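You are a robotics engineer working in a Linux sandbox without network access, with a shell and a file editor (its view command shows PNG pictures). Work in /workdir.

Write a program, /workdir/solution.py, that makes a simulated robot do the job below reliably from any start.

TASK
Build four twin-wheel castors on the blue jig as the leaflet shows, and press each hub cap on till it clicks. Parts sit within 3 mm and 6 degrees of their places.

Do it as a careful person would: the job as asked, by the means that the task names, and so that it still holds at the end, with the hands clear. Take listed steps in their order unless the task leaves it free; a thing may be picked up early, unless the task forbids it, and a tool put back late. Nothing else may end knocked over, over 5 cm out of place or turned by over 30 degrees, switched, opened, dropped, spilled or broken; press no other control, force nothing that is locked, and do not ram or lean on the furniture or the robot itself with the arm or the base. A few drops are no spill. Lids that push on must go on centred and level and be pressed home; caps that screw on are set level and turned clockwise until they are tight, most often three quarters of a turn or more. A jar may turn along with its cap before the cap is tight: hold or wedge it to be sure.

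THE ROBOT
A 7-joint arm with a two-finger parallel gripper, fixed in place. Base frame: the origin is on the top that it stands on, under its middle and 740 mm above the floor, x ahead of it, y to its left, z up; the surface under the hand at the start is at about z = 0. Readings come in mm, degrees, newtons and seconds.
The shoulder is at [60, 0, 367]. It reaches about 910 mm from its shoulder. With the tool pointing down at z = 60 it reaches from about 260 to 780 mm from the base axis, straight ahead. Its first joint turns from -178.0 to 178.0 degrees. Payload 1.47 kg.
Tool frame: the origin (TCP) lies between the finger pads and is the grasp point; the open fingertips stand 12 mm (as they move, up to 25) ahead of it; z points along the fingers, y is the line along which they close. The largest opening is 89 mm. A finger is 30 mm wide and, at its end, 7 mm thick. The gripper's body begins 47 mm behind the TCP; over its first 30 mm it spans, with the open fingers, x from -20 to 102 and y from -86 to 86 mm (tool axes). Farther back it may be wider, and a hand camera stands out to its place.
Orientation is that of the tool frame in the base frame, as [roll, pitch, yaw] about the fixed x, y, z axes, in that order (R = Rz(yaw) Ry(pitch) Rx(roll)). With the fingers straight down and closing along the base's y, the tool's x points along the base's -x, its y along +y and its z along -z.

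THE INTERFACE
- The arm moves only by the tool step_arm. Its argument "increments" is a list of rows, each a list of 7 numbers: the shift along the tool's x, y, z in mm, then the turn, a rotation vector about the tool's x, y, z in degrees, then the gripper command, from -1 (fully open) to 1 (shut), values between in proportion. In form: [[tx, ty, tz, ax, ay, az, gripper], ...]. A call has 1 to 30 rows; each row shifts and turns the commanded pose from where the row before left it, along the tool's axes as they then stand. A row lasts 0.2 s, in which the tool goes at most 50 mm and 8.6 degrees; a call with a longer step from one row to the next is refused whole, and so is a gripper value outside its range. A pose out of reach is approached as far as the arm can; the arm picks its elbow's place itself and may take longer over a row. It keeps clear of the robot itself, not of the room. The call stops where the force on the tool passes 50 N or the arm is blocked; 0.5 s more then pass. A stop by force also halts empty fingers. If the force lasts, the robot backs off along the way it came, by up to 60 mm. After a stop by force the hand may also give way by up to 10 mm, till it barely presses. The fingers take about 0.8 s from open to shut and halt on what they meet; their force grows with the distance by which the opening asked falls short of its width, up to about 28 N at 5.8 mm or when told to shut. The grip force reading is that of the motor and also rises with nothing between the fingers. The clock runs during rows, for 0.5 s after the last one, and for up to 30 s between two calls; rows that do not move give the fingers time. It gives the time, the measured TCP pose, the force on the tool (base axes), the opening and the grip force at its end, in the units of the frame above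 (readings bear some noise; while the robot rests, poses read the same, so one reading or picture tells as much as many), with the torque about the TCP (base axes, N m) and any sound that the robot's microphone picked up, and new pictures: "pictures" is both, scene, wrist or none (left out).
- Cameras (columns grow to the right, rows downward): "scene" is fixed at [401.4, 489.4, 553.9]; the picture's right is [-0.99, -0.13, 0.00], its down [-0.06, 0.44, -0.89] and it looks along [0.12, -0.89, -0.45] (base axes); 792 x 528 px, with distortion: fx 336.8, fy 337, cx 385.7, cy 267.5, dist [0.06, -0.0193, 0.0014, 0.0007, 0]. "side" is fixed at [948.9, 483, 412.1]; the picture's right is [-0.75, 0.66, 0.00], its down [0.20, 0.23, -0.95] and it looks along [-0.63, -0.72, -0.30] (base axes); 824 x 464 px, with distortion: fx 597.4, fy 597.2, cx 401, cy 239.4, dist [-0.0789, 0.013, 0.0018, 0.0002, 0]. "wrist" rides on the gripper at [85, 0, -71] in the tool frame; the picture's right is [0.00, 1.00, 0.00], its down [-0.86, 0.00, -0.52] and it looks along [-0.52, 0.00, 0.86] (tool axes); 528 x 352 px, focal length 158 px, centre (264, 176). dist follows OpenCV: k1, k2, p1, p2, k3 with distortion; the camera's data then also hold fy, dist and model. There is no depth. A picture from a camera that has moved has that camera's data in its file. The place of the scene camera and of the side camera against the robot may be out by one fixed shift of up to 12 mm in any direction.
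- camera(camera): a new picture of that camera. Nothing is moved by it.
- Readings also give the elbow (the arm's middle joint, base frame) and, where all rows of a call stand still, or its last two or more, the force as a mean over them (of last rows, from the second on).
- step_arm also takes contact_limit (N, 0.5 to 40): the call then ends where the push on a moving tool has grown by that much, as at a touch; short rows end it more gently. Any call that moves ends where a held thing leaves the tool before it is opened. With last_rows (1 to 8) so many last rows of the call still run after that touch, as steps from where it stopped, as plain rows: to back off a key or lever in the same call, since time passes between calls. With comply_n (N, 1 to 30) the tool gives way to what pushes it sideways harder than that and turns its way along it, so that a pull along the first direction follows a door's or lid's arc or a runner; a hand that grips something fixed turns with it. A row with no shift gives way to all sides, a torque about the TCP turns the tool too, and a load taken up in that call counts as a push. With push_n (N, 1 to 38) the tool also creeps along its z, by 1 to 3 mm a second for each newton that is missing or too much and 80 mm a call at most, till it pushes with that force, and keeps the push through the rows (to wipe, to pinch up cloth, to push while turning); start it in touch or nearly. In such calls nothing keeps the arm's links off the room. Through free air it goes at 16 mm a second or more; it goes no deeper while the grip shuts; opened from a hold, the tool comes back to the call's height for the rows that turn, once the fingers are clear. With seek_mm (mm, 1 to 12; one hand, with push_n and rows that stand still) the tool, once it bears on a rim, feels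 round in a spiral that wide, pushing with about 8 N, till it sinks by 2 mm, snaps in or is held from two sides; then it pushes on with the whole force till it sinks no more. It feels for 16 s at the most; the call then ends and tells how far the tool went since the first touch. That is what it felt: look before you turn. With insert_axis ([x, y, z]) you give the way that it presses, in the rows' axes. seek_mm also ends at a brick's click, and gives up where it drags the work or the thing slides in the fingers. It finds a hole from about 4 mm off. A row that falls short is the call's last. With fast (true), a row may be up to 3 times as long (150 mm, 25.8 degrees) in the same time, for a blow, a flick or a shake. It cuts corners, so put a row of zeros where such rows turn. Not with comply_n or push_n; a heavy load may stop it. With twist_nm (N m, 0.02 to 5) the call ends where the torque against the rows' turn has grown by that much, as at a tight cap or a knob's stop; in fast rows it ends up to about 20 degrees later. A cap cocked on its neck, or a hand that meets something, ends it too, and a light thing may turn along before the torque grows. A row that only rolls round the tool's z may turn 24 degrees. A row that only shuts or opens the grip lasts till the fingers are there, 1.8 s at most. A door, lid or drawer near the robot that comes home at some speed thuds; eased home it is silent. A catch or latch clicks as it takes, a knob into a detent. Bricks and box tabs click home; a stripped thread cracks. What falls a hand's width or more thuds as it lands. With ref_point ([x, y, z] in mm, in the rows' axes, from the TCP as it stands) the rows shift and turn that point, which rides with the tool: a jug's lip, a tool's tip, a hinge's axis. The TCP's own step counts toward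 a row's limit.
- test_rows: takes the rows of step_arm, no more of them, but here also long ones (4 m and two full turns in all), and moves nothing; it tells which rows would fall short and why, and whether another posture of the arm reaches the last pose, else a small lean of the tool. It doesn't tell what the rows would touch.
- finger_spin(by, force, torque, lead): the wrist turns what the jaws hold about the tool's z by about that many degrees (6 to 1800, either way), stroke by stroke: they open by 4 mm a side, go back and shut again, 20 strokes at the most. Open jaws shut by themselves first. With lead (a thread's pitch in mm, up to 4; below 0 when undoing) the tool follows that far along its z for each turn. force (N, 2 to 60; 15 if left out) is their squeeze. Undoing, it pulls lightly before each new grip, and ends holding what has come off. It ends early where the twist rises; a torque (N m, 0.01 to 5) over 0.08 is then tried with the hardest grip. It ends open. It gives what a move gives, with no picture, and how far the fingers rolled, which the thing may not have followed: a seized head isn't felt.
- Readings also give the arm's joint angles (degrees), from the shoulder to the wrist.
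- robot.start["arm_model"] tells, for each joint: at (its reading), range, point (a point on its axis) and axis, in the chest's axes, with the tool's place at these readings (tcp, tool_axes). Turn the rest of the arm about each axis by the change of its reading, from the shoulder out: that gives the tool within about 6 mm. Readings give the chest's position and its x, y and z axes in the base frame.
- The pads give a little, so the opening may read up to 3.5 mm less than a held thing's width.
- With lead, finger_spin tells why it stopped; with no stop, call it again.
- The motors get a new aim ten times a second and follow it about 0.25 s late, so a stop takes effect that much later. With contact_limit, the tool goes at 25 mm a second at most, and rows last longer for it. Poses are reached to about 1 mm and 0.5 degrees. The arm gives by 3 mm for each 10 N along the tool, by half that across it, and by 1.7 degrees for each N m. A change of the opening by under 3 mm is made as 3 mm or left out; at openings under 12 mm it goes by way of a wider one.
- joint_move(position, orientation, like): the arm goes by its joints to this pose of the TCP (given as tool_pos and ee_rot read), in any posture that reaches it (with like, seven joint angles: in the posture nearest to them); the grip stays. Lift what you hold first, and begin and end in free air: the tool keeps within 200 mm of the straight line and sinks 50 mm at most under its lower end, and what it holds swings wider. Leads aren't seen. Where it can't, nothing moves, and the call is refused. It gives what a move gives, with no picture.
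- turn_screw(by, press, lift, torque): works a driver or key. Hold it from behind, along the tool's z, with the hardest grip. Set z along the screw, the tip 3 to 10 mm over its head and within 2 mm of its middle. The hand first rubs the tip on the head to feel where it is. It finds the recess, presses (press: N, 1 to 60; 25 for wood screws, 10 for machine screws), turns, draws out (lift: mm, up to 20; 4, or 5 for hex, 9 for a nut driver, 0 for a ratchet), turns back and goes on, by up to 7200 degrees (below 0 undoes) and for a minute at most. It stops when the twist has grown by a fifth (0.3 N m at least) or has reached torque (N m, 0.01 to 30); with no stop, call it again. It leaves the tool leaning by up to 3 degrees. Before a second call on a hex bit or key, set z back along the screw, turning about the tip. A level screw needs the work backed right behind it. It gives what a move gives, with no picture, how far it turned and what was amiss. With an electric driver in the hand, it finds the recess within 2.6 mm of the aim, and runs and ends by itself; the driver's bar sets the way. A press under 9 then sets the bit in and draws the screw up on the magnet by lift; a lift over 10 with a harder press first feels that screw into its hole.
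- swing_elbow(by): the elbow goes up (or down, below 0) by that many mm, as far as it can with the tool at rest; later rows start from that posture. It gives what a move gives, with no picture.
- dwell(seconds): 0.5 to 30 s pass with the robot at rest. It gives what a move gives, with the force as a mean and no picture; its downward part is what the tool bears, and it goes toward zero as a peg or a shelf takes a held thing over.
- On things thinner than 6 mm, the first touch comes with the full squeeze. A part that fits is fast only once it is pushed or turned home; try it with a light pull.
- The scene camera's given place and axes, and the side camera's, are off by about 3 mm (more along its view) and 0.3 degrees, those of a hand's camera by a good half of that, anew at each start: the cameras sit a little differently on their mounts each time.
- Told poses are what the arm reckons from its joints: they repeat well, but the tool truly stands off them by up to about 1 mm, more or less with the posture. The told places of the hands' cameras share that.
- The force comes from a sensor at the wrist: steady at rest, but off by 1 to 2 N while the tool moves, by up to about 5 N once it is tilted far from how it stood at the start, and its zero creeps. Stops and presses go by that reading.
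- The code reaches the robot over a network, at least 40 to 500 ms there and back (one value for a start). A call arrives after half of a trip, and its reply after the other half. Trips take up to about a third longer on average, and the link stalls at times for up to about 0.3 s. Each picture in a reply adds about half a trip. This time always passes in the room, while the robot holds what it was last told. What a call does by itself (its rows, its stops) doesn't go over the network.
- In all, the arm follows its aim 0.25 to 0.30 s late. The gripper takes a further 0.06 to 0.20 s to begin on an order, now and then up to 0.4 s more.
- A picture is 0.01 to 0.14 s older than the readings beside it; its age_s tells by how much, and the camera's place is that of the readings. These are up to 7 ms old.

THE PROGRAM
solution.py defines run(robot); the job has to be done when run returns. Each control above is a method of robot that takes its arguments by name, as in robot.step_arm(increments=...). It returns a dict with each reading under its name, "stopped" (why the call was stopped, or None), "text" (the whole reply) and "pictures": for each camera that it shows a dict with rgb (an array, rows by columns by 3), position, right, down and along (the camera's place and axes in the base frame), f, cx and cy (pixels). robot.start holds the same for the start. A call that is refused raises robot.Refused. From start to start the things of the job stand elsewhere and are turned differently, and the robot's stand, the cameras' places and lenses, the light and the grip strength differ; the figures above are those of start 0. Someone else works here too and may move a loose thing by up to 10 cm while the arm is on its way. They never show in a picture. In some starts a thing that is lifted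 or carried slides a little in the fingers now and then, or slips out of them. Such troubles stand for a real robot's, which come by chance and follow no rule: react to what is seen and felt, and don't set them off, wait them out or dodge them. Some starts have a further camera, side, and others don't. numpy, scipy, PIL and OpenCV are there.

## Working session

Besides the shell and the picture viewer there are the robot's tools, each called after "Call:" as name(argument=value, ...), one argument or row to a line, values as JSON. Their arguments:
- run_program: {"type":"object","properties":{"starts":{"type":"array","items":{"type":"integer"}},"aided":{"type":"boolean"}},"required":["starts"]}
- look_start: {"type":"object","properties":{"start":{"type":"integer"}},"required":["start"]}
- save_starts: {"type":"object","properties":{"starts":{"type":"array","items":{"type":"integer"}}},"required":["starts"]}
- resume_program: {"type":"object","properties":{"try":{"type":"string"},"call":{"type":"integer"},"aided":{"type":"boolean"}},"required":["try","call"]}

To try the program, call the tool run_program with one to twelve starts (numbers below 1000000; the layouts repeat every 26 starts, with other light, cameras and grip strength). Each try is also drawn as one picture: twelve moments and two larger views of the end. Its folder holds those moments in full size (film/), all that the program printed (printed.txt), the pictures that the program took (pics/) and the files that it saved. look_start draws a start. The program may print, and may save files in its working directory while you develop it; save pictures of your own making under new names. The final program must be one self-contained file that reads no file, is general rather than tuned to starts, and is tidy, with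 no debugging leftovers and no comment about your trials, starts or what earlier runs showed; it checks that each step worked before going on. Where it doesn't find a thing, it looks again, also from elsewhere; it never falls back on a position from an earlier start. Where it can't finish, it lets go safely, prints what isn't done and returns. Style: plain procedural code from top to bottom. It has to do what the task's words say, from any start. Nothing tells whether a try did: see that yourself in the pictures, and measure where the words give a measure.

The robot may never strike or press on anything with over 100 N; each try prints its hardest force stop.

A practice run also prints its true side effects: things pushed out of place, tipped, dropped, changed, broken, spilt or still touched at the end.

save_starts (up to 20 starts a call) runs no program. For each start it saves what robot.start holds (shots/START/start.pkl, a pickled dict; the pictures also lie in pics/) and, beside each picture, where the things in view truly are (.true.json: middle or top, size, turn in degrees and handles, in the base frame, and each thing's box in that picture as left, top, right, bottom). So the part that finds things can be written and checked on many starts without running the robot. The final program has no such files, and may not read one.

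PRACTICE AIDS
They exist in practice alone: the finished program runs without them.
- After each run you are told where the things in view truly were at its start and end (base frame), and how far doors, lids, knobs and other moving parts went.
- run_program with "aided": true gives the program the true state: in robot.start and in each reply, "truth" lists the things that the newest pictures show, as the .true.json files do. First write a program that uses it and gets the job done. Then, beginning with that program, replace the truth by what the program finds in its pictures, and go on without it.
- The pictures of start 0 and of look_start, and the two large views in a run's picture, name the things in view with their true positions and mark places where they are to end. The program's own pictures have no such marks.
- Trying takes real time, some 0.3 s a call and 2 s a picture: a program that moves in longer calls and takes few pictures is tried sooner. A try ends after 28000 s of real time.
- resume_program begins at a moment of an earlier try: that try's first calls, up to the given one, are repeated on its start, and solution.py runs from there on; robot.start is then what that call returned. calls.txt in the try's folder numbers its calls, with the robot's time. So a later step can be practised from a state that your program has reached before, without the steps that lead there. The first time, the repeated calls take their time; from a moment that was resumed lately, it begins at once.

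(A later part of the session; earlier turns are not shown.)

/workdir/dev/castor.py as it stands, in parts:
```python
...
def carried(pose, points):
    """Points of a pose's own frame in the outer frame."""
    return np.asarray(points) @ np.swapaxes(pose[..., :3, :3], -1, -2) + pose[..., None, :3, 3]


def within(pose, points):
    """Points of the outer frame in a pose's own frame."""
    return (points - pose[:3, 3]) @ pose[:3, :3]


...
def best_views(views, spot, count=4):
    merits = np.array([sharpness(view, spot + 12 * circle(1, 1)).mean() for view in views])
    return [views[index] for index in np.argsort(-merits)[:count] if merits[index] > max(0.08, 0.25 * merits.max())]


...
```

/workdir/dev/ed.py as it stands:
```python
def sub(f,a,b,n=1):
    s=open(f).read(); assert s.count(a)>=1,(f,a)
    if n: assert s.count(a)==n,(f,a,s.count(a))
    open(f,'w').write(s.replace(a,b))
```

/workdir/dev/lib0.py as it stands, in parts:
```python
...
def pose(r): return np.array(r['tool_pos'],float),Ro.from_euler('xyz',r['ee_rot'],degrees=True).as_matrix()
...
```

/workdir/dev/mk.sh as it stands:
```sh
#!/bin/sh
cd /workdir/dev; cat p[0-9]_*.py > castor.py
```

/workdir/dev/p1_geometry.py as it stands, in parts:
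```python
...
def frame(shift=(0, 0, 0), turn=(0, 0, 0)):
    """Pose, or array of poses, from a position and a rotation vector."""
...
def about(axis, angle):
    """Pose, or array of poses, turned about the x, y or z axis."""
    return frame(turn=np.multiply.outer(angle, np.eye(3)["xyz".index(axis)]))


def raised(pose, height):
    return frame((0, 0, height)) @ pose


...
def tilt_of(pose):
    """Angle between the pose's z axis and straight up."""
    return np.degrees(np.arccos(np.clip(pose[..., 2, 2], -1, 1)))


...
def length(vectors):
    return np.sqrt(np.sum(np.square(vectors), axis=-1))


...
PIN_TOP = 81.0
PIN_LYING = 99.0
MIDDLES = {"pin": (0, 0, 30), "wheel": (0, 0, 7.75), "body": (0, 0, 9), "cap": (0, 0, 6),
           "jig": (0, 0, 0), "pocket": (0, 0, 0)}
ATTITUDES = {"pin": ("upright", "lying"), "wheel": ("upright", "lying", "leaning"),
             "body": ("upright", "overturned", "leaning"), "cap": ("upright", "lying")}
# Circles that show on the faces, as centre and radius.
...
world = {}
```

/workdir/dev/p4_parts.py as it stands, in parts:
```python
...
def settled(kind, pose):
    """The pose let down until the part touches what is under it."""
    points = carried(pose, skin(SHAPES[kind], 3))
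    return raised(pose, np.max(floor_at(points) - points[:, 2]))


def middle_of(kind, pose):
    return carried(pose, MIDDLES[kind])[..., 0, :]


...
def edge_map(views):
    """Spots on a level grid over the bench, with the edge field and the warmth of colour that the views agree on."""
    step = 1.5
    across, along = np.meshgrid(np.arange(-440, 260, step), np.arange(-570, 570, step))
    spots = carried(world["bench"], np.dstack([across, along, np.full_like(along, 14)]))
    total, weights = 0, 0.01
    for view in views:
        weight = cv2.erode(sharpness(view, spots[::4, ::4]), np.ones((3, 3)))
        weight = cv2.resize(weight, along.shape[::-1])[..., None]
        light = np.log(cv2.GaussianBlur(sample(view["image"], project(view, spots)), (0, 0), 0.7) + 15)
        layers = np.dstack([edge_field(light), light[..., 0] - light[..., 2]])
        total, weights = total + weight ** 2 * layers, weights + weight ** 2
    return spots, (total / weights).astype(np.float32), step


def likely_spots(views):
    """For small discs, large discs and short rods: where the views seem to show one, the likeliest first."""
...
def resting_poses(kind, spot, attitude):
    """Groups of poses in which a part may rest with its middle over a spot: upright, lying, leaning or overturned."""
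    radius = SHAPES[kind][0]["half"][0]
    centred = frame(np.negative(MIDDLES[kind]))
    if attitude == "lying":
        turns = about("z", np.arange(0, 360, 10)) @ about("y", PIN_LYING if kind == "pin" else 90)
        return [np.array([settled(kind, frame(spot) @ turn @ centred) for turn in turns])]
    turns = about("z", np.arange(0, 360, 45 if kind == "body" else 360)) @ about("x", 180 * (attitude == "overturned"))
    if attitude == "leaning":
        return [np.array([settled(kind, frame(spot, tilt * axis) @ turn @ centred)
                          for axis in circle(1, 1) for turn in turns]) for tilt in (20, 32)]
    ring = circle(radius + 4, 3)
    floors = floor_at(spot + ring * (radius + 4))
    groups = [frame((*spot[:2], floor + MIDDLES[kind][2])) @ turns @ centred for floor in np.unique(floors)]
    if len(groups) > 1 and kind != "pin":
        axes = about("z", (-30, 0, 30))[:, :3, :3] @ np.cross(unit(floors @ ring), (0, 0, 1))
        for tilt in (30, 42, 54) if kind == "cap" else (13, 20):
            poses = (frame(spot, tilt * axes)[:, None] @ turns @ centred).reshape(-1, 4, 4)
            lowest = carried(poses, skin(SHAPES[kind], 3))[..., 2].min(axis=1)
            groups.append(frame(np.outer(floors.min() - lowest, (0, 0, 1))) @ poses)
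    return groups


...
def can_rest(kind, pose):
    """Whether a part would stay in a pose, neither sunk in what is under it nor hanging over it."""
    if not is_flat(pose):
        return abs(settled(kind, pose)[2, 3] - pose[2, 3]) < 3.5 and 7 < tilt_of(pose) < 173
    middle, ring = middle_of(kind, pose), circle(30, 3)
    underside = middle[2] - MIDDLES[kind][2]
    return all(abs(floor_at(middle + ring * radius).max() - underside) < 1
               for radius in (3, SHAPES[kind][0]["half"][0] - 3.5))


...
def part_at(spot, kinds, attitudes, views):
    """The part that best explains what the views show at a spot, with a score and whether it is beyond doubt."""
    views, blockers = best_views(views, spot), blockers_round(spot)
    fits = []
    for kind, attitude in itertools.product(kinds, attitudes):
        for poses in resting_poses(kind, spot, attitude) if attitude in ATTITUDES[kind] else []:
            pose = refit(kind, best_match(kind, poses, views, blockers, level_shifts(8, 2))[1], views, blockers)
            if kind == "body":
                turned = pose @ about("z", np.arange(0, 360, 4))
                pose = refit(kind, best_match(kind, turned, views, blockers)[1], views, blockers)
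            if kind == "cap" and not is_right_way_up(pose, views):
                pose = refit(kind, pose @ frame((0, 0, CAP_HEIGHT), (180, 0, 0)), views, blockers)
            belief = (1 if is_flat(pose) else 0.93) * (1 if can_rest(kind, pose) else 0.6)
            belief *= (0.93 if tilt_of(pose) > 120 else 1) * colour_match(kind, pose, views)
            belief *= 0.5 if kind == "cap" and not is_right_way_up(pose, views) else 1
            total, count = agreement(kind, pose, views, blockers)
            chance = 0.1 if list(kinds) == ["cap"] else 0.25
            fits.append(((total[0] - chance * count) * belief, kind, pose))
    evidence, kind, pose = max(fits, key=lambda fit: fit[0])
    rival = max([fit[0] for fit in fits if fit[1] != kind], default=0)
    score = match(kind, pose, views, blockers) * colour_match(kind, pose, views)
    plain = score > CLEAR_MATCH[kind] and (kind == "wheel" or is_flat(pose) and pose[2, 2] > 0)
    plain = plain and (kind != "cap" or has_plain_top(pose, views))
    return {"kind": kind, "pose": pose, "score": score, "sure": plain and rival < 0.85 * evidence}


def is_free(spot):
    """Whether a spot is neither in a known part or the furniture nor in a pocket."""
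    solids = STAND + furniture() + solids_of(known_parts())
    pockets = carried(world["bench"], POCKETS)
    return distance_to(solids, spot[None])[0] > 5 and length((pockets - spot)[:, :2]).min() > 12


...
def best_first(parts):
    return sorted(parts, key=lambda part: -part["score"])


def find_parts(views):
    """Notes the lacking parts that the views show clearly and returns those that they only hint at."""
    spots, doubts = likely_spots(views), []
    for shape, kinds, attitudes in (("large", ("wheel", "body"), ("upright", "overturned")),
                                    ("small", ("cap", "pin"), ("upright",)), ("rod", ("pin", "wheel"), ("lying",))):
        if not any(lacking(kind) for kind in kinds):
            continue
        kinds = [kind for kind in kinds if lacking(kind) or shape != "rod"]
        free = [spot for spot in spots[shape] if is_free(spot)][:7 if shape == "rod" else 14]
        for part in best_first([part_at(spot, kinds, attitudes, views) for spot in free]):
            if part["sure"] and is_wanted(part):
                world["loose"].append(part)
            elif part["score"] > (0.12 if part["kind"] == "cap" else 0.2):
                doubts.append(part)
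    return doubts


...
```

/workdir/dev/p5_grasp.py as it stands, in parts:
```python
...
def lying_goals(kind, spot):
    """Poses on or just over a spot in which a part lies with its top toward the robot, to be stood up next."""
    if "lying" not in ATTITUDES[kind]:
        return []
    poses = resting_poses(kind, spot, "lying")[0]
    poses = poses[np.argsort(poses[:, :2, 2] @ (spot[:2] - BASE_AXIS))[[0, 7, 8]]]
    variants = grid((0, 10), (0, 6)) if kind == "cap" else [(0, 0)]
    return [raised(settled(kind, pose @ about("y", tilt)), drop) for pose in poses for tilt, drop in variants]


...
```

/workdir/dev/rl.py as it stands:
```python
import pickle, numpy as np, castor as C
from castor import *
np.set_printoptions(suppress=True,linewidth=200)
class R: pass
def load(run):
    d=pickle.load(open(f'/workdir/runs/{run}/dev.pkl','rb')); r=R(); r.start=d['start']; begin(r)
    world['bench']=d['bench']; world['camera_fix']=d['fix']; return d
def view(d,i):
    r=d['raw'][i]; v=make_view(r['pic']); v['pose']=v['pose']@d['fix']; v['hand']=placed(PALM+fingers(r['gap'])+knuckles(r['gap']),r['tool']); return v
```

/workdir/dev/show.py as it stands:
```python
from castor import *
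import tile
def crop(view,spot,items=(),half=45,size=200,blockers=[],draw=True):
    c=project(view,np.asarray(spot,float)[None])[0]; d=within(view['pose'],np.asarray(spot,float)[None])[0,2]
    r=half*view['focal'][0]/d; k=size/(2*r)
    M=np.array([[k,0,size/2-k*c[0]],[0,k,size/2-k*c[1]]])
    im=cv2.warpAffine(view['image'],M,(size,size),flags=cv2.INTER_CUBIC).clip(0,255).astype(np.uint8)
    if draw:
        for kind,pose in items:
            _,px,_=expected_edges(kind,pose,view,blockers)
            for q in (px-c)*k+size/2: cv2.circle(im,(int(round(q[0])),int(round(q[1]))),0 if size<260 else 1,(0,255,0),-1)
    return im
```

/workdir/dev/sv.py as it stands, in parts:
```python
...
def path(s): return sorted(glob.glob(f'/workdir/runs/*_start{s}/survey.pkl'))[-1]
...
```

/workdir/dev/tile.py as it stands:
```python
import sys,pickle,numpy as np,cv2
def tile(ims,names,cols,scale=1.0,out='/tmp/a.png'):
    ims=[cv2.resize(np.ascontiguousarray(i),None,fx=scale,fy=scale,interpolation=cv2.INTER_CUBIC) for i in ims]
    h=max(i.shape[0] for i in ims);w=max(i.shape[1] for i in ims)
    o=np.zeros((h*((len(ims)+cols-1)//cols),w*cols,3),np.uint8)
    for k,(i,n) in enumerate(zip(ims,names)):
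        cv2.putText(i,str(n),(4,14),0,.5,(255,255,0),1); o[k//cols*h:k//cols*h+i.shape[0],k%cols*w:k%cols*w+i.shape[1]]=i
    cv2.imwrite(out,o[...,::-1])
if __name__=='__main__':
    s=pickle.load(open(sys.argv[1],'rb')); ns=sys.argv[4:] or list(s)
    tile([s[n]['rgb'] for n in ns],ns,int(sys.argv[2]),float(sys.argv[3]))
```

```bash
cd /workdir/runs; grep -n 'DROPPED\|TROUBLE\|insp\|STOCK\|STAGE' 034_start56/log.txt | cut -c1-170
```

```text
1: 159.3 v17 insp pin 0.51 -> pin 0.64 tilt 99.0 [ 42. 413.   8.]
2: 159.3 v17 STOCK lacking [0, 0, 0, 0] fix [-0.9 -1.   0.1]
17: 249.1 v22 DROPPED pin [ 22. 323.  56.] on wheel [ 13. 311.   9.]
18: 252.3 v22 TROUBLE RuntimeError('test drop pin') 
23: 491.2 v49 insp wheel 0.59 -> wheel 0.54 tilt 0.0 [ 13. 311.  17.]
24: 523.5 v52 insp pin 0.5 -> pin 0.62 tilt 99.0 [ 42. 413.   8.]
25: 550.9 v55 insp pin 0.29 -> pin 0.2 tilt 99.0 [ 85. 254.  17.]
26: 576.9 v58 insp pin 0.29 -> pin 0.31 tilt 0.0 [ 19. 329.  39.]
27: 604.6 v61 insp pin 0.21 -> pin 0.17 tilt 99.0 [114. 376.  15.]
28: 730.0 v75 insp pin 0.26 -> pin 0.24 tilt 99.0 [ 93. 250.  17.]
29: 756.2 v78 insp pin 0.21 -> pin 0.15 tilt 99.0 [117. 370.  17.]
30: 756.2 v78 STOCK lacking [0, 0, 0, 0] fix [-0.9 -1.   0.1]
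41: 807.8 v83 TROUBLE RuntimeError('the pin met nothing where it should') 
47:1071.3 v110 insp pin 0.44 -> pin 0.64 tilt 99.0 [ 42. 413.   8.]
48:1071.3 v110 STOCK lacking [0, 0, 0, 0] fix [-0.9 -1.   0.1]
71:1186.3 v118 STAGE pin [323. 553.  12.] 99 cost 17.8 [23.  0. -1.] [ 310. -315.   13.] 99 [-134.   -1.    1.]
75:1257.8 v122 insp pin 0 -> pin 0.46 tilt 99.0 [   1. -481.    8.]
76:1257.8 v122 STAGE pin [ 311. -317.   13.] 99 cost 74.5 [-137.   13.  -14.] [ 41. 450.   3.] 15 [101.  63.  18.]
81:1344.7 v126 insp pin 0 -> pin 0.65 tilt 0.0 [-237.  280.   30.]
101:1460.7 v134 DROPPED wheel [-88. 237.  66.] on wheel [-105.  248.    9.]
102:1464.2 v134 TROUBLE RuntimeError('test drop wheel') 
107:1703.1 v161 insp wheel 0.47 -> wheel 0.56 tilt 28.0 [-89. 237.  29.]
108:1733.6 v164 insp wheel 0.45 -> body 0.1 tilt 180.0 [-124.  303.    9.]
109:1768.4 v167 insp wheel 0.27 -> wheel 0.3 tilt 89.0 [-94. -41.  49.]
110:1901.7 v181 insp wheel 0.28 -> wheel 0.21 tilt 89.0 [-141.  334.   34.]
111:1943.5 v184 insp wheel 0.24 -> wheel 0.24 tilt 92.0 [-39. -82.  50.]
112:1943.5 v184 STOCK lacking [0, 0, 0, 0] fix [-0.9 -1.   0.1]
115:1972.9 v185 TROUBLE RuntimeError('the wheel is no longer where it was') 
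120:2212.4 v212 insp wheel 0.49 -> wheel 0.58 tilt 17.0 [-89. 237.  27.]
121:2242.0 v215 insp wheel 0.47 -> wheel 0.21 tilt 89.0 [-142.  331.   35.]
122:2277.8 v218 insp wheel 0.29 -> wheel 0.31 tilt 90.0 [-93. -40.  50.]
123:2316.4 v221 insp wheel 0.25 -> body 0.23 tilt 180.0 [ 75. -66.  18.]
124:2457.0 v235 insp wheel 0.3 -> wheel 0.33 tilt 0.0 [-111.  253.   17.]
125:2491.0 v238 insp wheel 0.28 -> body 0.12 tilt 180.0 [-124.  314.    9.]
126:2528.0 v241 insp wheel 0.21 -> body 0.21 tilt 180.0 [-47. -69.  18.]
127:2528.0 v241 STOCK lacking [0, 0, 0, 0] fix [-0.9 -1.   0.1]
132:2568.8 v243 TROUBLE RuntimeError('no clear way') 
138:2773.5 v267 STOCK lacking [0, 0, 0, 0] fix [-0.9 -1.   0.1]
154:2910.0 v274 DROPPED wheel [-197.  298.   50.] on wheel [-221.  278.    0.]
155:2913.6 v274 TROUBLE RuntimeError('test drop wheel') 
160:3161.4 v301 insp wheel 0.64 -> wheel 0.82 tilt 19.0 [-182.  306.   15.]
161:3161.4 v301 STOCK lacking [0, 0, 0, 0] fix [-0.9 -1.   0.1]
177:3278.1 v308 DROPPED body [ 43. 322.  63.] on wheel [ 13. 311.   9.]
178:3281.7 v308 TROUBLE RuntimeError('test drop body') 
183:3524.0 v335 insp body 0.5 -> body 0.61 tilt 22.0 [ 51. 331.  25.]
184:3524.0 v335 STOCK lacking [0, 0, 0, 0] fix [-0.9 -1.   0.1]
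200:3634.3 v342 DROPPED body [ 13. 284.  64.] on wheel [ 12. 311.   9.]
201:3637.9 v342 TROUBLE RuntimeError('test drop body') 
206:3874.5 v369 insp body 0.24 -> body 0.23 tilt 160.0 [117. 350.  14.]
207:3922.5 v372 insp body 0.23 -> body 0.18 tilt 0.0 [-117. -345.    9.]
208:3998.2 v383 STOCK lacking [0, 0, 1, 0] fix [-0.9 -1.   0.1]
209:3998.2 v383 TROUBLE RuntimeError('no body was found') 
214:4255.8 v410 insp body 0.26 -> body 0.22 tilt 180.0 [123. 347.   9.]
215:4289.4 v413 insp body 0.26 -> body 0.17 tilt 180.0 [-117.  344.    9.]
216:4373.3 v424 STOCK lacking [0, 0, 1, 0] fix [-0.9 -1.   0.1]
217:4373.3 v424 TROUBLE RuntimeError('no body was found') 
222:4629.7 v451 insp body 0.28 -> body 0.23 tilt 0.0 [120. 345.   9.]
223:4719.8 v462 STOCK lacking [0, 0, 1, 0] fix [-0.9 -1.   0.1]
224:4719.8 v462 TROUBLE RuntimeError('no body was found') 
229:4968.4 v489 insp body 0.29 -> body 0.24 tilt 154.0 [117. 350.  16.]
230:5050.9 v500 STOCK lacking [0, 0, 1, 0] fix [-0.9 -1.   0.1]
231:5050.9 v500 TROUBLE RuntimeError('no body was found') 
```

```bash
cd /workdir/runs; sed -n '25,31p;38,45p;53,58p;104,108p' 034_start53/log.txt | cut -c1-200; echo; sed -n '127,133p' 034_start56/log.txt | cut -c1-200; grep -n -B3 -A6 'left the tool' 034_start53/replies.txt | cut -c1-230 | head -50
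```

```text
 553.1 v52 STOCK lacking [0, 0, 0, 0] fix [0.4 1.8 1.5]
 553.1 v52 PLAN 1 pin [613. 410.   9.] cost 13.5 [-7. -0. -0.] [-3.  0.  0.] 30
 571.0 v53 track pin 0.54 [ 0.1  0.1 -0. ] [-0.  0. -0.] | true-est [-1.3, 0.3, 0.0]
 580.3 v53 grip pin 8.1 27.8 [-0.1 -0.1  0.1]
 589.1 v54 held pin [0.47 0.52] [0.5 0.  0. ] [ 1.7  0.1 -1.9] [ 0.   0.4 -0. ] [ 0.  -1.7 -0. ]  | true-est [-2.1, -0.0, -0.6]
 595.3 v54 TROUBLE RuntimeError('the arm stopped early (stopped in row 4: the held thing left the tool; the commanded pose is now the measured one)') 
 625.7 v57 check 1 -> 1 [   0.   86.  -72.  -97. -172.] [-0.1  0.4] -0.0 | true-est [0.7, 1.3, 0.0]
 907.0 v87 STOCK lacking [0, 0, 0, 0] fix [0.4 1.8 1.5]
 907.0 v87 PLAN 1 pin [162. -99.   9.] cost 30.0 [ 42. -13.  15.] [-18.   6.  19.] 0
 919.5 v88 track pin 0.53 [-0.5  0.2 -0. ] [-0.  0.  0.] | true-est [-1.6, 0.1, -0.0]
 928.3 v88 grip pin 8.1 27.8 [ 0.1 -0.4  0.1]
 940.1 v89 held pin [0.47 0.48] [0.3 0.2 0. ] [ 0.5  0.2 -0. ] [ 0.1 -0.5  0. ] [ 0.1 -1.1  0. ]  | true-est [-2.0, 0.2, 1.1]
 947.4 v89 feel [ 0.  -0.3 18.9] [-0.2  0.1  1.2]
 948.7 v89 TROUBLE RuntimeError('no clear way') 
 965.2 v89 down [ 0.1  0.8 -3. ]
1284.3 v122 STOCK lacking [0, 0, 0, 0] fix [0.4 1.8 1.5]
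1284.3 v122 PLAN 1 pin [345. 350.   0.] cost 13.8 [-6.  0.  0.] [-18.   0.   0.] 45
1294.5 v123 track pin 0.48 [-0.  -0.5 -0. ] [0. 0. 0.] | true-est [-1.3, -0.4, -0.0]
1303.2 v123 grip pin 8.1 27.9 [ 0.1  0.  -0.2]
1307.8 v123 TROUBLE RuntimeError('the arm stopped early (the held thing left the tool; the commanded pose is now the measured one)') 
1337.2 v126 check 1 -> 1 [   0.   90.  -70.  -96. -167.] [-0.1  0.4] -0.0 | true-est [0.7, 1.2, 0.0]
2120.0 v199 STAGE pin [310. 345.  12.] 99 cost 72.9 [-50. -30. -25.] [331. 247.   3.] 15 [ 3. -2. 45.]
2133.9 v200 track pin 0.42 [ 0.1 -0.1  0.1] [0.1 0.1 0. ] | true-est [-1.7, -0.6, 0.3]
2143.3 v200 grip pin 8.1 27.9 [-0.5  0.3  0.4]
2145.5 v200 TROUBLE RuntimeError('the arm stopped early (stopped in row 6: the held thing left the tool; the commanded pose is now the measured one)') 
2180.8 v203 check 1 -> 1 [   0.   86.  -78.  -99. -181.] [0.1 0.4] -0.0 | true-est [0.6, 1.0, 0.0]

2528.0 v241 STOCK lacking [0, 0, 0, 0] fix [-0.9 -1.   0.1]
2528.0 v241 PLAN 1 wheel [190. 407.  19.] cost 27.3 [94. 16.  6.] [-6. -0. -0.] 166
2551.0 v242 track wheel 0.68 [ 0.5 -0.8  0. ] [-0.1 -0.4  0. ] | true-est [-0.0, 1.1, 5.4]
2559.4 v242 grip wheel 49.6 27.9 [0.3 0.  3.4]
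2568.8 v243 held wheel [0.56 0.77] [ 0.5  0.5 -0. ] [2.1 0.7 1. ] [-0.  -0.2 -0. ] [  0.1 -19.2  -0. ] SLID | true-est [-1.8, -1.5, 3.1]
2568.8 v243 TROUBLE RuntimeError('no clear way') 
2587.1 v243 down [-0.5 -0.2 -2.4]
259- 591.2 rows 1 {} pos [460.1, 128.9, 124.4] F [0.3, -0.2, -0.8] gap 8.1 J [17.6, 13.4, 0.3, 139.0, 0.1, 27.9, 2.8] stop None {}
260- 592.5 rows 1 {} pos [459.9, 129.0, 124.3] F [0.2, 0.0, -0.8] gap 8.1 J [17.6, 13.4, 0.3, 139.1, 0.1, 27.9, 2.8] stop None {}
261- 593.7 rows 1 {} pos [461.1, 124.2, 124.3] F [0.1, 0.0, -0.7] gap 8.1 J [17.4, 13.4, -0.1, 139.2, -0.7, 27.7, 2.5] stop None {}
262: 595.3 rows 8 {'contact_limit': 4} pos [461.3, 124.2, 110.8] F [0.0, 0.1, -0.6] gap 0.0 J [17.4, 15.7, -0.1, 139.1, -0.8, 25.6, 2.6] stop stopped in row 4: the held thing left the tool; the commanded pose is now the measured o
263- 597.2 rows 2 {} pos [461.4, 124.2, 110.9] F [0.0, 0.2, -0.2] gap 8.1 J [17.4, 15.6, -0.1, 139.1, -0.8, 25.6, 2.6] stop None {'mean force': [0.15, 0.07, -0.34]}
264- 599.8 rows 8 {'contact_limit': 20} pos [461.8, 124.5, 150.2] F [0.2, 0.0, -0.4] gap 8.1 J [17.3, 9.4, 0.0, 138.9, -0.7, 32.1, 2.5] stop None {}
265- 601.1 rows 1 {'contact_limit': 20} pos [461.7, 124.5, 150.0] F [0.2, 0.1, -0.5] gap 8.1 J [17.3, 9.4, 0.0, 138.8, -0.7, 32.1, 2.5] stop None {'mean force': [0.25, 0.05, -0.43]}
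266- 603.3 rows 2 {} pos [461.7, 124.5, 149.9] F [0.5, 0.0, -0.6] gap 88.8 J [17.3, 9.4, 0.0, 138.8, -0.7, 32.1, 2.5] stop None {'mean force': [0.24, 0.07, -0.45]}
267- 605.5 joint pos [438.0, 107.3, 142.0] F [0.2, 0.1, -0.5] J [17.5, 5.5, -2.5, 147.0, 9.8, 25.3, 32.7] off [ 3. -0. -3.] stop None {}
268- 607.3 joint pos [417.3, 91.9, 134.4] F [-0.1, 0.4, -0.5] J [16.9, 2.8, -3.4, 153.1, 24.7, 20.7, 58.4] off [ 4. -0. -3.] stop None {}
--
573-1303.2 rows 2 {} pos [345.9, 349.8, 63.0] F [0.5, -0.2, -0.9] gap 8.1 J [50.4, 27.5, 0.4, 131.9, -1.0, 20.4, 6.8] stop None {'mean force': [0.37, -0.1, -0.53]}
574-1305.4 rows 5 {} pos [344.8, 350.3, 109.1] F [0.4, 0.0, -1.0] gap 8.1 J [49.8, 20.0, 1.0, 132.6, -0.6, 27.5, 6.5] stop None {}
575-1306.7 rows 1 {} pos [345.5, 350.2, 139.2] F [0.8, 0.0, -0.2] gap 7.3 J [49.5, 15.4, 1.3, 132.6, -0.5, 32.0, 6.3] stop None {}
576:1307.8 joint pos [345.7, 350.0, 138.8] F [0.2, -0.4, -0.6] J [49.5, 15.5, 1.2, 132.5, -0.5, 32.0, 6.3] off [15.  2.  1.] stop the held thing left the tool; the commanded pose is now the measured one {}
577-1309.4 rows 2 {} pos [345.7, 350.0, 138.9] F [0.2, -0.1, -0.5] gap 8.1 J [49.5, 15.5, 1.2, 132.5, -0.5, 32.0, 6.3] stop None {'mean force': [0.29, -0.13, -0.53]}
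578-1311.1 rows 3 {'contact_limit': 20} pos [345.6, 350.2, 149.9] F [0.4, 0.3, -0.7] gap 8.1 J [49.4, 13.9, 1.3, 132.4, -0.5, 33.7, 6.3] stop None {}
579-1312.3 rows 1 {'contact_limit': 20} pos [345.6, 350.1, 149.7] F [0.0, 0.0, -0.7] gap 8.1 J [49.4, 14.0, 1.3, 132.4, -0.5, 33.7, 6.3] stop None {'mean force': [0.28, 0.03, -0.62]}
580-1314.6 rows 2 {} pos [345.6, 350.2, 149.6] F [0.2, 0.1, -0.6] gap 88.5 J [49.4, 14.0, 1.3, 132.4, -0.5, 33.7, 6.3] stop None {'mean force': [0.31, 0.05, -0.62]}
581-1316.7 joint pos [383.0, 253.9, 141.4] F [0.2, 0.1, -0.5] J [37.5, 8.2, -0.3, 143.4, 9.9, 26.3, 34.9] off [ 0.  0. -0.] stop None {}
582-1318.5 joint pos [399.8, 162.6, 134.1] F [0.3, -0.4, -0.3] J [31.1, 4.1, -6.4, 151.6, 25.7, 20.9, 58.8] off [ 7.  0. -7.] stop None {}
--
964-2138.4 rows 4 {'contact_limit': 8} pos [278.3, 340.6, 41.7] F [1.0, -0.4, -0.5] gap 22.1 J [70.0, 28.4, -2.1, 140.1, -105.0, 33.4, 162.8] stop None {}
965-2141.3 rows 9 {'contact_limit': 4} pos [278.3, 341.3, 29.5] F [0.4, -0.5, -0.6] gap 22.1 J [69.9, 31.0, -1.8, 138.8, -106.7, 33.9, 165.0] stop None {}
966-2143.3 rows 2 {} pos [278.0, 341.3, 29.3] F [0.4, -0.3, -0.2] gap 8.1 J [70.0, 31.1, -1.7, 138.8, -106.2, 34.3, 165.0] stop None {'mean force': [0.61, -0.37, -0.43]}
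967:2145.5 rows 6 {} pos [255.2, 337.0, 69.0] F [0.4, -0.6, -0.9] gap 0.0 J [71.4, 21.7, 0.2, 144.7, -98.1, 35.0, 158.3] stop stopped in row 6: the held thing left the tool; the commanded pose is now the measured one {'stopped in 
968-2147.3 rows 2 {} pos [255.0, 337.1, 69.0] F [0.6, -0.4, -0.5] gap 8.1 J [71.4, 21.6, 0.2, 144.7, -98.1, 35.0, 158.4] stop None {'mean force': [0.6, -0.34, -0.5]}
969-2151.8 rows 17 {'contact_limit': 20} pos [255.5, 336.3, 150.2] F [0.6, -0.3, -0.6] gap 8.1 J [69.9, 4.0, 1.6, 151.0, -81.9, 35.0, 138.6] stop None {}
970-2153.0 rows 1 {'contact_limit': 20} pos [255.5, 336.4, 150.1] F [0.4, -0.5, -0.6] gap 8.1 J [69.9, 4.0, 1.6, 151.0, -81.9, 35.1, 138.6] stop None {'mean force': [0.67, -0.35, -0.52]}
971-2155.3 rows 2 {} pos [255.5, 336.4, 150.1] F [0.4, -0.4, -0.5] gap 88.8 J [69.9, 4.0, 1.6, 151.0, -81.9, 35.1, 138.6] stop None {'mean force': [0.65, -0.35, -0.5]}
972-2158.2 joint pos [326.9, 262.8, 141.7] F [0.8, -0.4, -0.6] J [55.1, 1.3, -10.5, 154.7, -72.8, 16.9, 145.3] off [ 11.   0. -10.] stop None {}
973-2160.6 joint pos [376.2, 173.6, 133.9] F [0.5, 0.2, -0.9] J [44.0, 0.2, -17.7, 161.9, -16.1, 4.7, 112.9] off [ 18.   0. -18.] stop None {}
```

```bash
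cd /workdir/dev; cat > /tmp/v.py <<'E'
import sys; sys.path.insert(0,'/workdir/dev')
from rl import *
import show,tile
ims=[]
d=load('034_start56')
for spot,a,b in (((316,429,25),343,383),(carried(d['bench'],(-89,237,25))[0],158,162)):
    for v in best_views([view(d,i) for i in range(a,b)],np.array(spot,float),3): ims.append(show.crop(v,spot,[],half=90,size=400))
d=load('034_start53')
for spot,a,b in ((carried(d['bench'],(-81,230,25))[0],270,273),):
    for v in best_views([view(d,i) for i in range(a,b)],np.array(spot,float),3): ims.append(show.crop(v,spot,[],half=90,size=400))
tile.tile(ims,range(len(ims)),3)
E
OMP_NUM_THREADS=1 python /tmp/v.py
```

```text
(no output)
```

View /tmp/a.png

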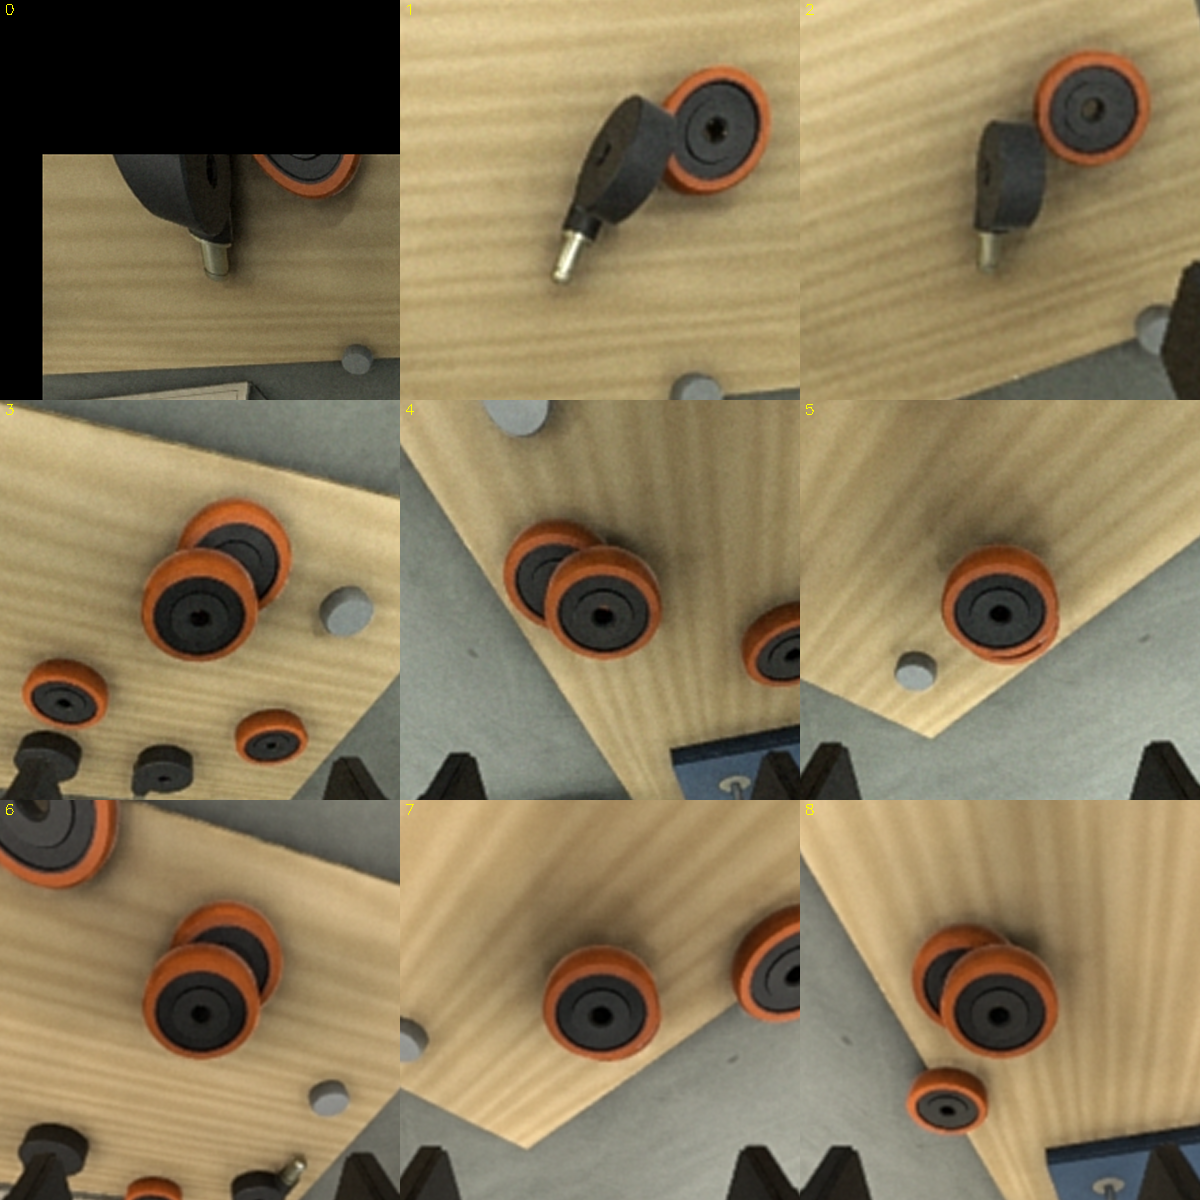

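```bash
cd /workdir/runs; awk '$1>935 && $1<970' 034_start53/replies.txt | cut -c1-260; echo; awk '$1>1300 && $1<1340' 034_start53/replies.txt | cut -c1-160 | head -5; sed -n '53,62p' 034_start53/log.txt | cut -c1-150
```

```text
 936.3 joint pos [426.6, 11.9, 145.1] F [0.4, -0.1, -1.0] J [1.0, 12.3, 0.5, 133.3, 0.7, 52.5, 0.9] off [-1. -0.  0.] stop None {}
 938.0 joint pos [465.1, 128.7, 144.5] F [0.3, -0.1, -0.9] J [15.1, 21.9, 0.1, 119.1, 6.0, 58.3, 11.0] off [-0. -0.  0.] stop None {}
 940.1 rows 1 {} pos [466.3, 128.5, 123.4] F [0.5, -0.1, -0.7] gap 8.1 J [15.0, 25.0, 0.2, 118.6, 5.9, 56.2, 10.9] stop None {}
 942.3 rows 1 {} pos [466.4, 128.6, 124.7] F [0.2, -0.2, -0.9] gap 8.1 J [15.2, 24.4, 0.1, 119.3, 5.8, 55.4, 11.5] stop None {}
 943.7 rows 1 {} pos [466.4, 128.2, 123.1] F [0.5, -0.2, -0.7] gap 8.1 J [15.2, 24.6, 0.1, 119.3, 5.9, 55.3, 11.5] stop None {}
 945.0 rows 1 {} pos [466.0, 123.5, 123.1] F [0.3, 0.0, -0.8] gap 8.1 J [14.6, 24.5, 0.1, 119.5, 6.0, 55.4, 10.2] stop None {}
 947.4 rows 8 {'contact_limit': 4} pos [465.9, 123.3, 106.4] F [0.3, -0.1, 0.5] gap 8.1 J [14.5, 26.7, 0.2, 119.5, 6.1, 53.2, 9.9] stop stopped in row 7: the force on the tool changed by as much as was asked; the commanded pose now lies on the row's line, as f
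 948.7 rows 1 {} pos [465.2, 123.6, 113.9] F [0.5, 0.1, -0.8] gap 8.1 J [14.6, 25.6, 0.2, 119.7, 6.0, 54.1, 10.1] stop None {}
 951.5 rows 8 {'contact_limit': 20} pos [466.0, 123.9, 150.1] F [0.5, -0.4, -0.6] gap 8.1 J [14.5, 21.1, 0.1, 119.2, 5.7, 58.9, 10.6] stop None {}
 952.8 rows 1 {'contact_limit': 20} pos [465.8, 123.9, 149.8] F [0.5, -0.1, -0.8] gap 8.1 J [14.5, 21.1, 0.1, 119.2, 5.7, 59.0, 10.6] stop None {'mean force': [0.52, -0.1, -0.88]}
 954.2 rows 1 {} pos [465.5, 124.1, 151.9] F [0.5, -0.2, -0.8] gap 8.1 J [14.5, 20.8, 0.1, 119.2, 5.7, 59.2, 10.7] stop None {}
 955.9 joint pos [424.4, 245.8, 151.1] F [0.8, -0.4, -1.1] J [31.6, 23.6, 0.9, 114.9, 3.3, 61.0, 7.0] off [-1.  0.  1.] stop None {}
 957.5 joint pos [350.6, 351.1, 151.9] F [0.4, -0.2, -0.9] J [48.2, 26.3, 1.6, 110.5, 1.2, 63.0, 3.6] off [-2.  0.  2.] stop None {}
 958.7 rows 1 {} pos [349.2, 351.7, 121.3] F [0.9, -0.3, -0.5] gap 8.1 J [48.4, 29.8, 1.7, 111.0, 0.8, 59.1, 4.3] stop None {}
 962.0 rows 11 {'contact_limit': 4} pos [350.4, 352.0, 90.6] F [0.3, -0.3, -0.9] gap 8.1 J [48.3, 33.7, 1.7, 110.7, 0.6, 55.5, 4.3] stop None {}
 965.2 rows 11 {'contact_limit': 3} pos [350.4, 351.7, 78.5] F [0.0, -0.3, -0.1] gap 8.1 J [47.9, 35.1, 1.9, 110.8, 0.9, 53.7, 3.8] stop None {}
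 967.1 rows 2 {} pos [350.7, 352.2, 78.5] F [0.5, -0.6, -0.2] gap 22.1 J [47.9, 35.2, 1.9, 110.6, 0.9, 53.8, 3.8] stop None {'mean force': [0.36, -0.21, -0.38]}
 969.1 rows 5 {} pos [350.7, 351.7, 124.1] F [0.7, 0.1, 0.0] gap 22.1 J [47.6, 29.4, 2.3, 111.0, 0.8, 59.2, 3.9] stop None {}

1301.4 rows 7 {'contact_limit': 4} pos [346.0, 349.9, 63.0] F [0.5, -0.3, -0.4] gap 22.1 J [50.3, 27.5, 0.4, 131.9, -0.9, 20.4, 6.7] stop None {}
1303.2 rows 2 {} pos [345.9, 349.8, 63.0] F [0.5, -0.2, -0.9] gap 8.1 J [50.4, 27.5, 0.4, 131.9, -1.0, 20.4, 6.8] stop None {'mean force': [0.37, -0.1, -0.53]}
1305.4 rows 5 {} pos [344.8, 350.3, 109.1] F [0.4, 0.0, -1.0] gap 8.1 J [49.8, 20.0, 1.0, 132.6, -0.6, 27.5, 6.5] stop None {}
1306.7 rows 1 {} pos [345.5, 350.2, 139.2] F [0.8, 0.0, -0.2] gap 7.3 J [49.5, 15.4, 1.3, 132.6, -0.5, 32.0, 6.3] stop None {}
1307.8 joint pos [345.7, 350.0, 138.8] F [0.2, -0.4, -0.6] J [49.5, 15.5, 1.2, 132.5, -0.5, 32.0, 6.3] off [15.  2.  1.] stop the held thing left the tool; the 
1284.3 v122 STOCK lacking [0, 0, 0, 0] fix [0.4 1.8 1.5]
1284.3 v122 PLAN 1 pin [345. 350.   0.] cost 13.8 [-6.  0.  0.] [-18.   0.   0.] 45
1294.5 v123 track pin 0.48 [-0.  -0.5 -0. ] [0. 0. 0.] | true-est [-1.3, -0.4, -0.0]
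1303.2 v123 grip pin 8.1 27.9 [ 0.1  0.  -0.2]
1307.8 v123 TROUBLE RuntimeError('the arm stopped early (the held thing left the tool; the commanded pose is now the measured one)') 
1337.2 v126 check 1 -> 1 [   0.   90.  -70.  -96. -167.] [-0.1  0.4] -0.0 | true-est [0.7, 1.2, 0.0]
1363.4 v129 check 0 -> 0 [   0.  -41. -153. -163. -213.] [ 0.3 -0.2] 0.0 | true-est [-28.2, -16.5, -20.0]
1391.0 v132 check 0 -> 0 [   0.  -12. -147. -161. -211.] [-0.   0.1] 0.0 | true-est [-88.5, -23.1, 0.0]
1417.6 v135 check 0 -> 0 [   0.  -11. -147. -161. -216.] [-0.1 -0.1] 0.0 | true-est [-115.7, -32.7, -20.0]
1545.9 v150 insp pin 0.48 -> pin 0.49 tilt 99.0 [-323.   71.    8.]
```

```bash
cd /workdir/dev; cat resume.py; python - <<'E'
from ed import sub
sub('p1_geometry.py','''PIN_LYING = 99.0
''','''PIN_LYING = 99.0
BODY_LYING = (90, -54)
''')
sub('p1_geometry.py','"body": ("upright", "overturned", "leaning")','"body": ("upright", "lying", "leaning", "overturned")')
sub('p4_parts.py','''        return [np.array([settled(kind, frame(spot) @ turn @ centred) for turn in turns])]
''','''        return [np.array([settled(kind, frame(spot) @ turn @ roll @ centred) for turn in turns])
                for roll in about("z", BODY_LYING if kind == "body" else [0])]
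''')
sub('p4_parts.py','''        return [np.array([settled(kind, frame(spot, tilt * axis) @ turn @ centred)
                          for axis in circle(1, 1) for turn in turns]) for tilt in (20, 32)]
''','''        return [np.array([raised(settled(kind, frame(spot, tilt * axis) @ turn @ centred), lift)
                          for axis in circle(1, 1) for turn in turns]) for tilt, lift in ((20, 0), (32, 0), (1, 16))]
''')
sub('p4_parts.py','''        return abs(settled(kind, pose)[2, 3] - pose[2, 3]) < 3.5 and 7 < tilt_of(pose) < 173
''','''        lift = pose[2, 3] - settled(kind, pose)[2, 3]
        return abs(lift) < 3.5 if 7 < tilt_of(pose) < 173 else abs(lift - 16.5) < 4.5
''')
sub('p4_parts.py','''    for shape, kinds, attitudes in (("large", ("wheel", "body"), ("upright", "overturned")),
                                    ("small", ("cap", "pin"), ("upright",)), ("rod", ("pin", "wheel"), ("lying",))):
''','''    for shape, kinds, attitudes in (("large", ("wheel", "body"), ("upright", "overturned")),
                                    ("small", ("cap", "pin"), ("upright",)),
                                    ("rod", ("pin", "wheel", "body"), ("lying",))):
''')
sub('p5_grasp.py','''    if "lying" not in ATTITUDES[kind]:
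''','''    if kind == "body":
''')
E
./mk.sh
cat > t_lb.py <<'E'
from rl import *
import time,show,tile
d=load('034_start56'); ims=[]
world['stacks']=d['stacks']
for a,b,n in ((355,367,384),(396,408,425),(437,449,463),(475,487,501)):
    st=[s for s in d['stocks'] if s[0]==n][0][1]
    world['loose']=list(st)
    views=[view(d,i) for i in range(a,b)]
    S=likely_spots(views); t=np.array([309,442,14])
    for k in S:
        free=[s for s in S[k] if is_free(s)]
        print(k,[(i,(s-t)[:2].round().tolist()) for i,s in enumerate(free) if length(s-t)<45],len(free))
    t0=time.time(); doubts=find_parts(views)
    print([(p['kind'],round(p['score'],2),tilt_of(p['pose']).round(),middle_of(p['kind'],p['pose']).round().tolist()) for p in best_first(doubts)],round(time.time()-t0))
    for p in best_first(doubts)[:1]:
        spot=middle_of(p['kind'],p['pose'])
        for v in best_views(views,spot,2): ims.append(show.crop(v,spot,[(p['kind'],p['pose'])],half=80,size=350))
tile.tile(ims,range(len(ims)),4)
E
OMP_NUM_THREADS=1 python t_lb.py
```

```text
import sys, pickle, numpy as np
sys.path.insert(0,'/workdir/dev')
import devrun, castor as C
RUNS={1206:'027_start29',2757:'027_start38',2099:'027_start42',503:'027_start37'}
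class Done(Exception): pass
def main(robot):
    run=RUNS[min(RUNS,key=lambda t:abs(t-robot.start['time']))]
    d=pickle.load(open(f'/workdir/runs/{run}/dev.pkl','rb'))
    for k in ('arm_model','chest position'): robot.start.setdefault(k,d['start'][k])
    begin=C.begin
    def b(r):
        begin(r); C.world.update(bench=d['bench'],camera_fix=d['fix'],stacks=d['stacks']); C.world['opening']=r.start['finger_gap']; C.free_hand()
    C.begin=b
    n0=len(sum(d['stacks'],[])); add=C.add_part
    def a(place):
        add(place)
        if len(sum(C.world['stacks'],[]))>n0+MORE.get(run,0): raise Done()
    C.add_part=a
    try: C.run(robot)
    except Done: print('recovered')
MORE={'027_start42':9,'027_start38':9}
def run(robot): devrun.go(robot,main)
small [(12, [30.0, -28.0])] 25
large [] 2
rod [(11, [17.0, -19.0])] 44
[('body', np.float64(0.4), np.float64(89.0), [354.0, 211.0, 50.0]), ('body', np.float64(0.27), np.float64(180.0), [395.0, 518.0, 9.0]), ('body', np.float64(0.25), np.float64(93.0), [356.0, 136.0, 50.0]), ('body', np.float64(0.25), np.float64(90.0), [344.0, 94.0, 45.0]), ('body', np.float64(0.23), np.float64(0.0), [163.0, -176.0, 9.0])] 34
small [(2, [3.0, -7.0]), (9, [-16.0, 5.0])] 26
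large [] 2
rod [(12, [-7.0, -16.0]), (13, [20.0, -19.0])] 52
[('body', np.float64(0.52), np.float64(82.0), [357.0, 210.0, 49.0]), ('body', np.float64(0.27), np.float64(180.0), [395.0, 519.0, 9.0]), ('body', np.float64(0.26), np.float64(89.0), [210.0, 248.0, 46.0]), ('body', np.float64(0.26), np.float64(0.0), [162.0, 518.0, 9.0]), ('body', np.float64(0.23), np.float64(92.0), [245.0, 248.0, 47.0]), ('body', np.float64(0.22), np.float64(87.0), [336.0, 248.0, 47.0]), ('body', np.float64(0.21), np.float64(95.0), [338.0, 94.0, 50.0])] 33
small [(11, [5.0, -4.0]), (20, [32.0, -26.0])] 26
large [] 1
rod [(10, [18.0, -17.0])] 46
[('body', np.float64(0.28), np.float64(0.0), [399.0, 515.0, 9.0]), ('body', np.float64(0.26), np.float64(91.0), [358.0, 209.0, 51.0]), ('body', np.float64(0.25), np.float64(92.0), [336.0, 94.0, 50.0]), ('body', np.float64(0.23), np.float64(94.0), [245.0, 247.0, 46.0])] 29
small [(15, [30.0, -26.0])] 25
large [] 1
rod [(12, [17.0, -22.0])] 50
[('body', np.float64(0.35), np.float64(83.0), [195.0, 204.0, 51.0]), ('body', np.float64(0.35), np.float64(90.0), [354.0, 211.0, 49.0]), ('body', np.float64(0.29), np.float64(0.0), [399.0, 515.0, 9.0]), ('body', np.float64(0.26), np.float64(88.0), [344.0, 94.0, 45.0]), ('body', np.float64(0.21), np.float64(86.0), [230.0, 222.0, 47.0])] 32
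```

```bash
cd /workdir/dev; python - <<'E'
from ed import sub
sub('p3_vision.py','XXXX','XXXX') if 0 else 0
sub('p4_parts.py','''light[..., 0] - light[..., 2]])
        total''','''light[..., 0] - light[..., 2], light.mean(axis=2)])
        total''')
sub('p4_parts.py','"""Spots on a level grid over the bench, with the edge field and the warmth of colour that the views agree on."""','"""Spots on a level grid over the bench, with the edge field, warmth and brightness that the views agree on."""')
E
./mk.sh
cat > t_lb2.py <<'E'
from rl import *
import time,show,tile
d=load('034_start56'); ims=[]
world['stacks']=d['stacks']
for a,b,n in ((355,367,384),(396,408,425),(437,449,463),(475,487,501)):
    st=[s for s in d['stocks'] if s[0]==n][0][1]
    world['loose']=list(st)
    views=[view(d,i) for i in range(a,b)]
    spots,field,step=edge_map(views); t=np.array([309,442,14])
    L=field[...,3]
    x, y = np.meshgrid(*[np.arange(-40, 41) * step] * 2); radius, angle = np.hypot(x, y), np.arctan2(y, x)
    m=lambda mask: cv2.filter2D(L,-1,mask/mask.sum())
    core=m(radius<9)
    ring=np.sort([m((radius>35)&(radius<55)&(np.cos(angle-k)>0.92)) for k in np.radians(np.arange(0,360,45))],axis=0)
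    score=ring[2]-core
    peaks=(score==cv2.dilate(score,np.ones((21,21))))&(score>0.15)
    o=np.argsort(-score[peaks]); F=[(s,v) for s,v in zip(spots[peaks][o],score[peaks][o]) if is_free(s)]
    print([(within(d['bench'],s)[:2].round().tolist(),round(float(v),2),'*'*int(length(s-t)<30)) for s,v in F[:10]],within(d['bench'],t).round())
    ims.append(np.dstack([np.clip((L-2.5)*90,0,255).astype(np.uint8)]*3))
tile.tile(ims,range(4),4)
E
OMP_NUM_THREADS=1 python t_lb2.py
```

```text
[([-233.0, -483.0], 2.53, ''), ([-78.0, 550.0], 2.13, ''), ([-78.0, 517.0], 2.11, ''), ([-435.0, -423.0], 1.78, ''), ([-150.0, -12.0], 1.19, ''), ([167.0, 462.0], 1.16, ''), ([34.0, 267.0], 1.01, '*'), ([-212.0, -285.0], 1.0, ''), ([259.0, 568.0], 0.98, ''), ([-326.0, -552.0], 0.97, '')] [ 28. 272.  14.]
[([-167.0, -568.0], 4.05, ''), ([-302.0, -406.0], 3.14, ''), ([-86.0, 567.0], 2.55, ''), ([-440.0, -567.0], 2.45, ''), ([161.0, 525.0], 1.63, ''), ([-150.0, -24.0], 1.17, ''), ([32.0, 264.0], 1.04, '*'), ([-216.0, 31.0], 1.03, ''), ([199.0, 513.0], 0.76, ''), ([259.0, 568.0], 0.45, '')] [ 28. 272.  14.]
[([-80.0, 568.0], 2.51, ''), ([-431.0, -487.0], 2.05, ''), ([-329.0, -562.0], 1.5, ''), ([167.0, 496.0], 1.4, ''), ([-150.0, -18.0], 1.19, ''), ([34.0, 264.0], 1.01, '*'), ([-227.0, -273.0], 0.97, ''), ([-222.0, -555.0], 0.9, ''), ([-222.0, 31.0], 0.76, ''), ([-440.0, -570.0], 0.65, '')] [ 28. 272.  14.]
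[([-234.0, -484.0], 2.56, ''), ([-78.0, 550.0], 2.08, ''), ([-78.0, 517.0], 2.01, ''), ([-425.0, -475.0], 1.65, ''), ([-150.0, -12.0], 1.21, ''), ([167.0, 462.0], 1.15, ''), ([34.0, 265.0], 1.01, '*'), ([-212.0, -285.0], 0.99, ''), ([259.0, 568.0], 0.97, ''), ([-326.0, -552.0], 0.96, '')] [ 28. 272.  14.]
```

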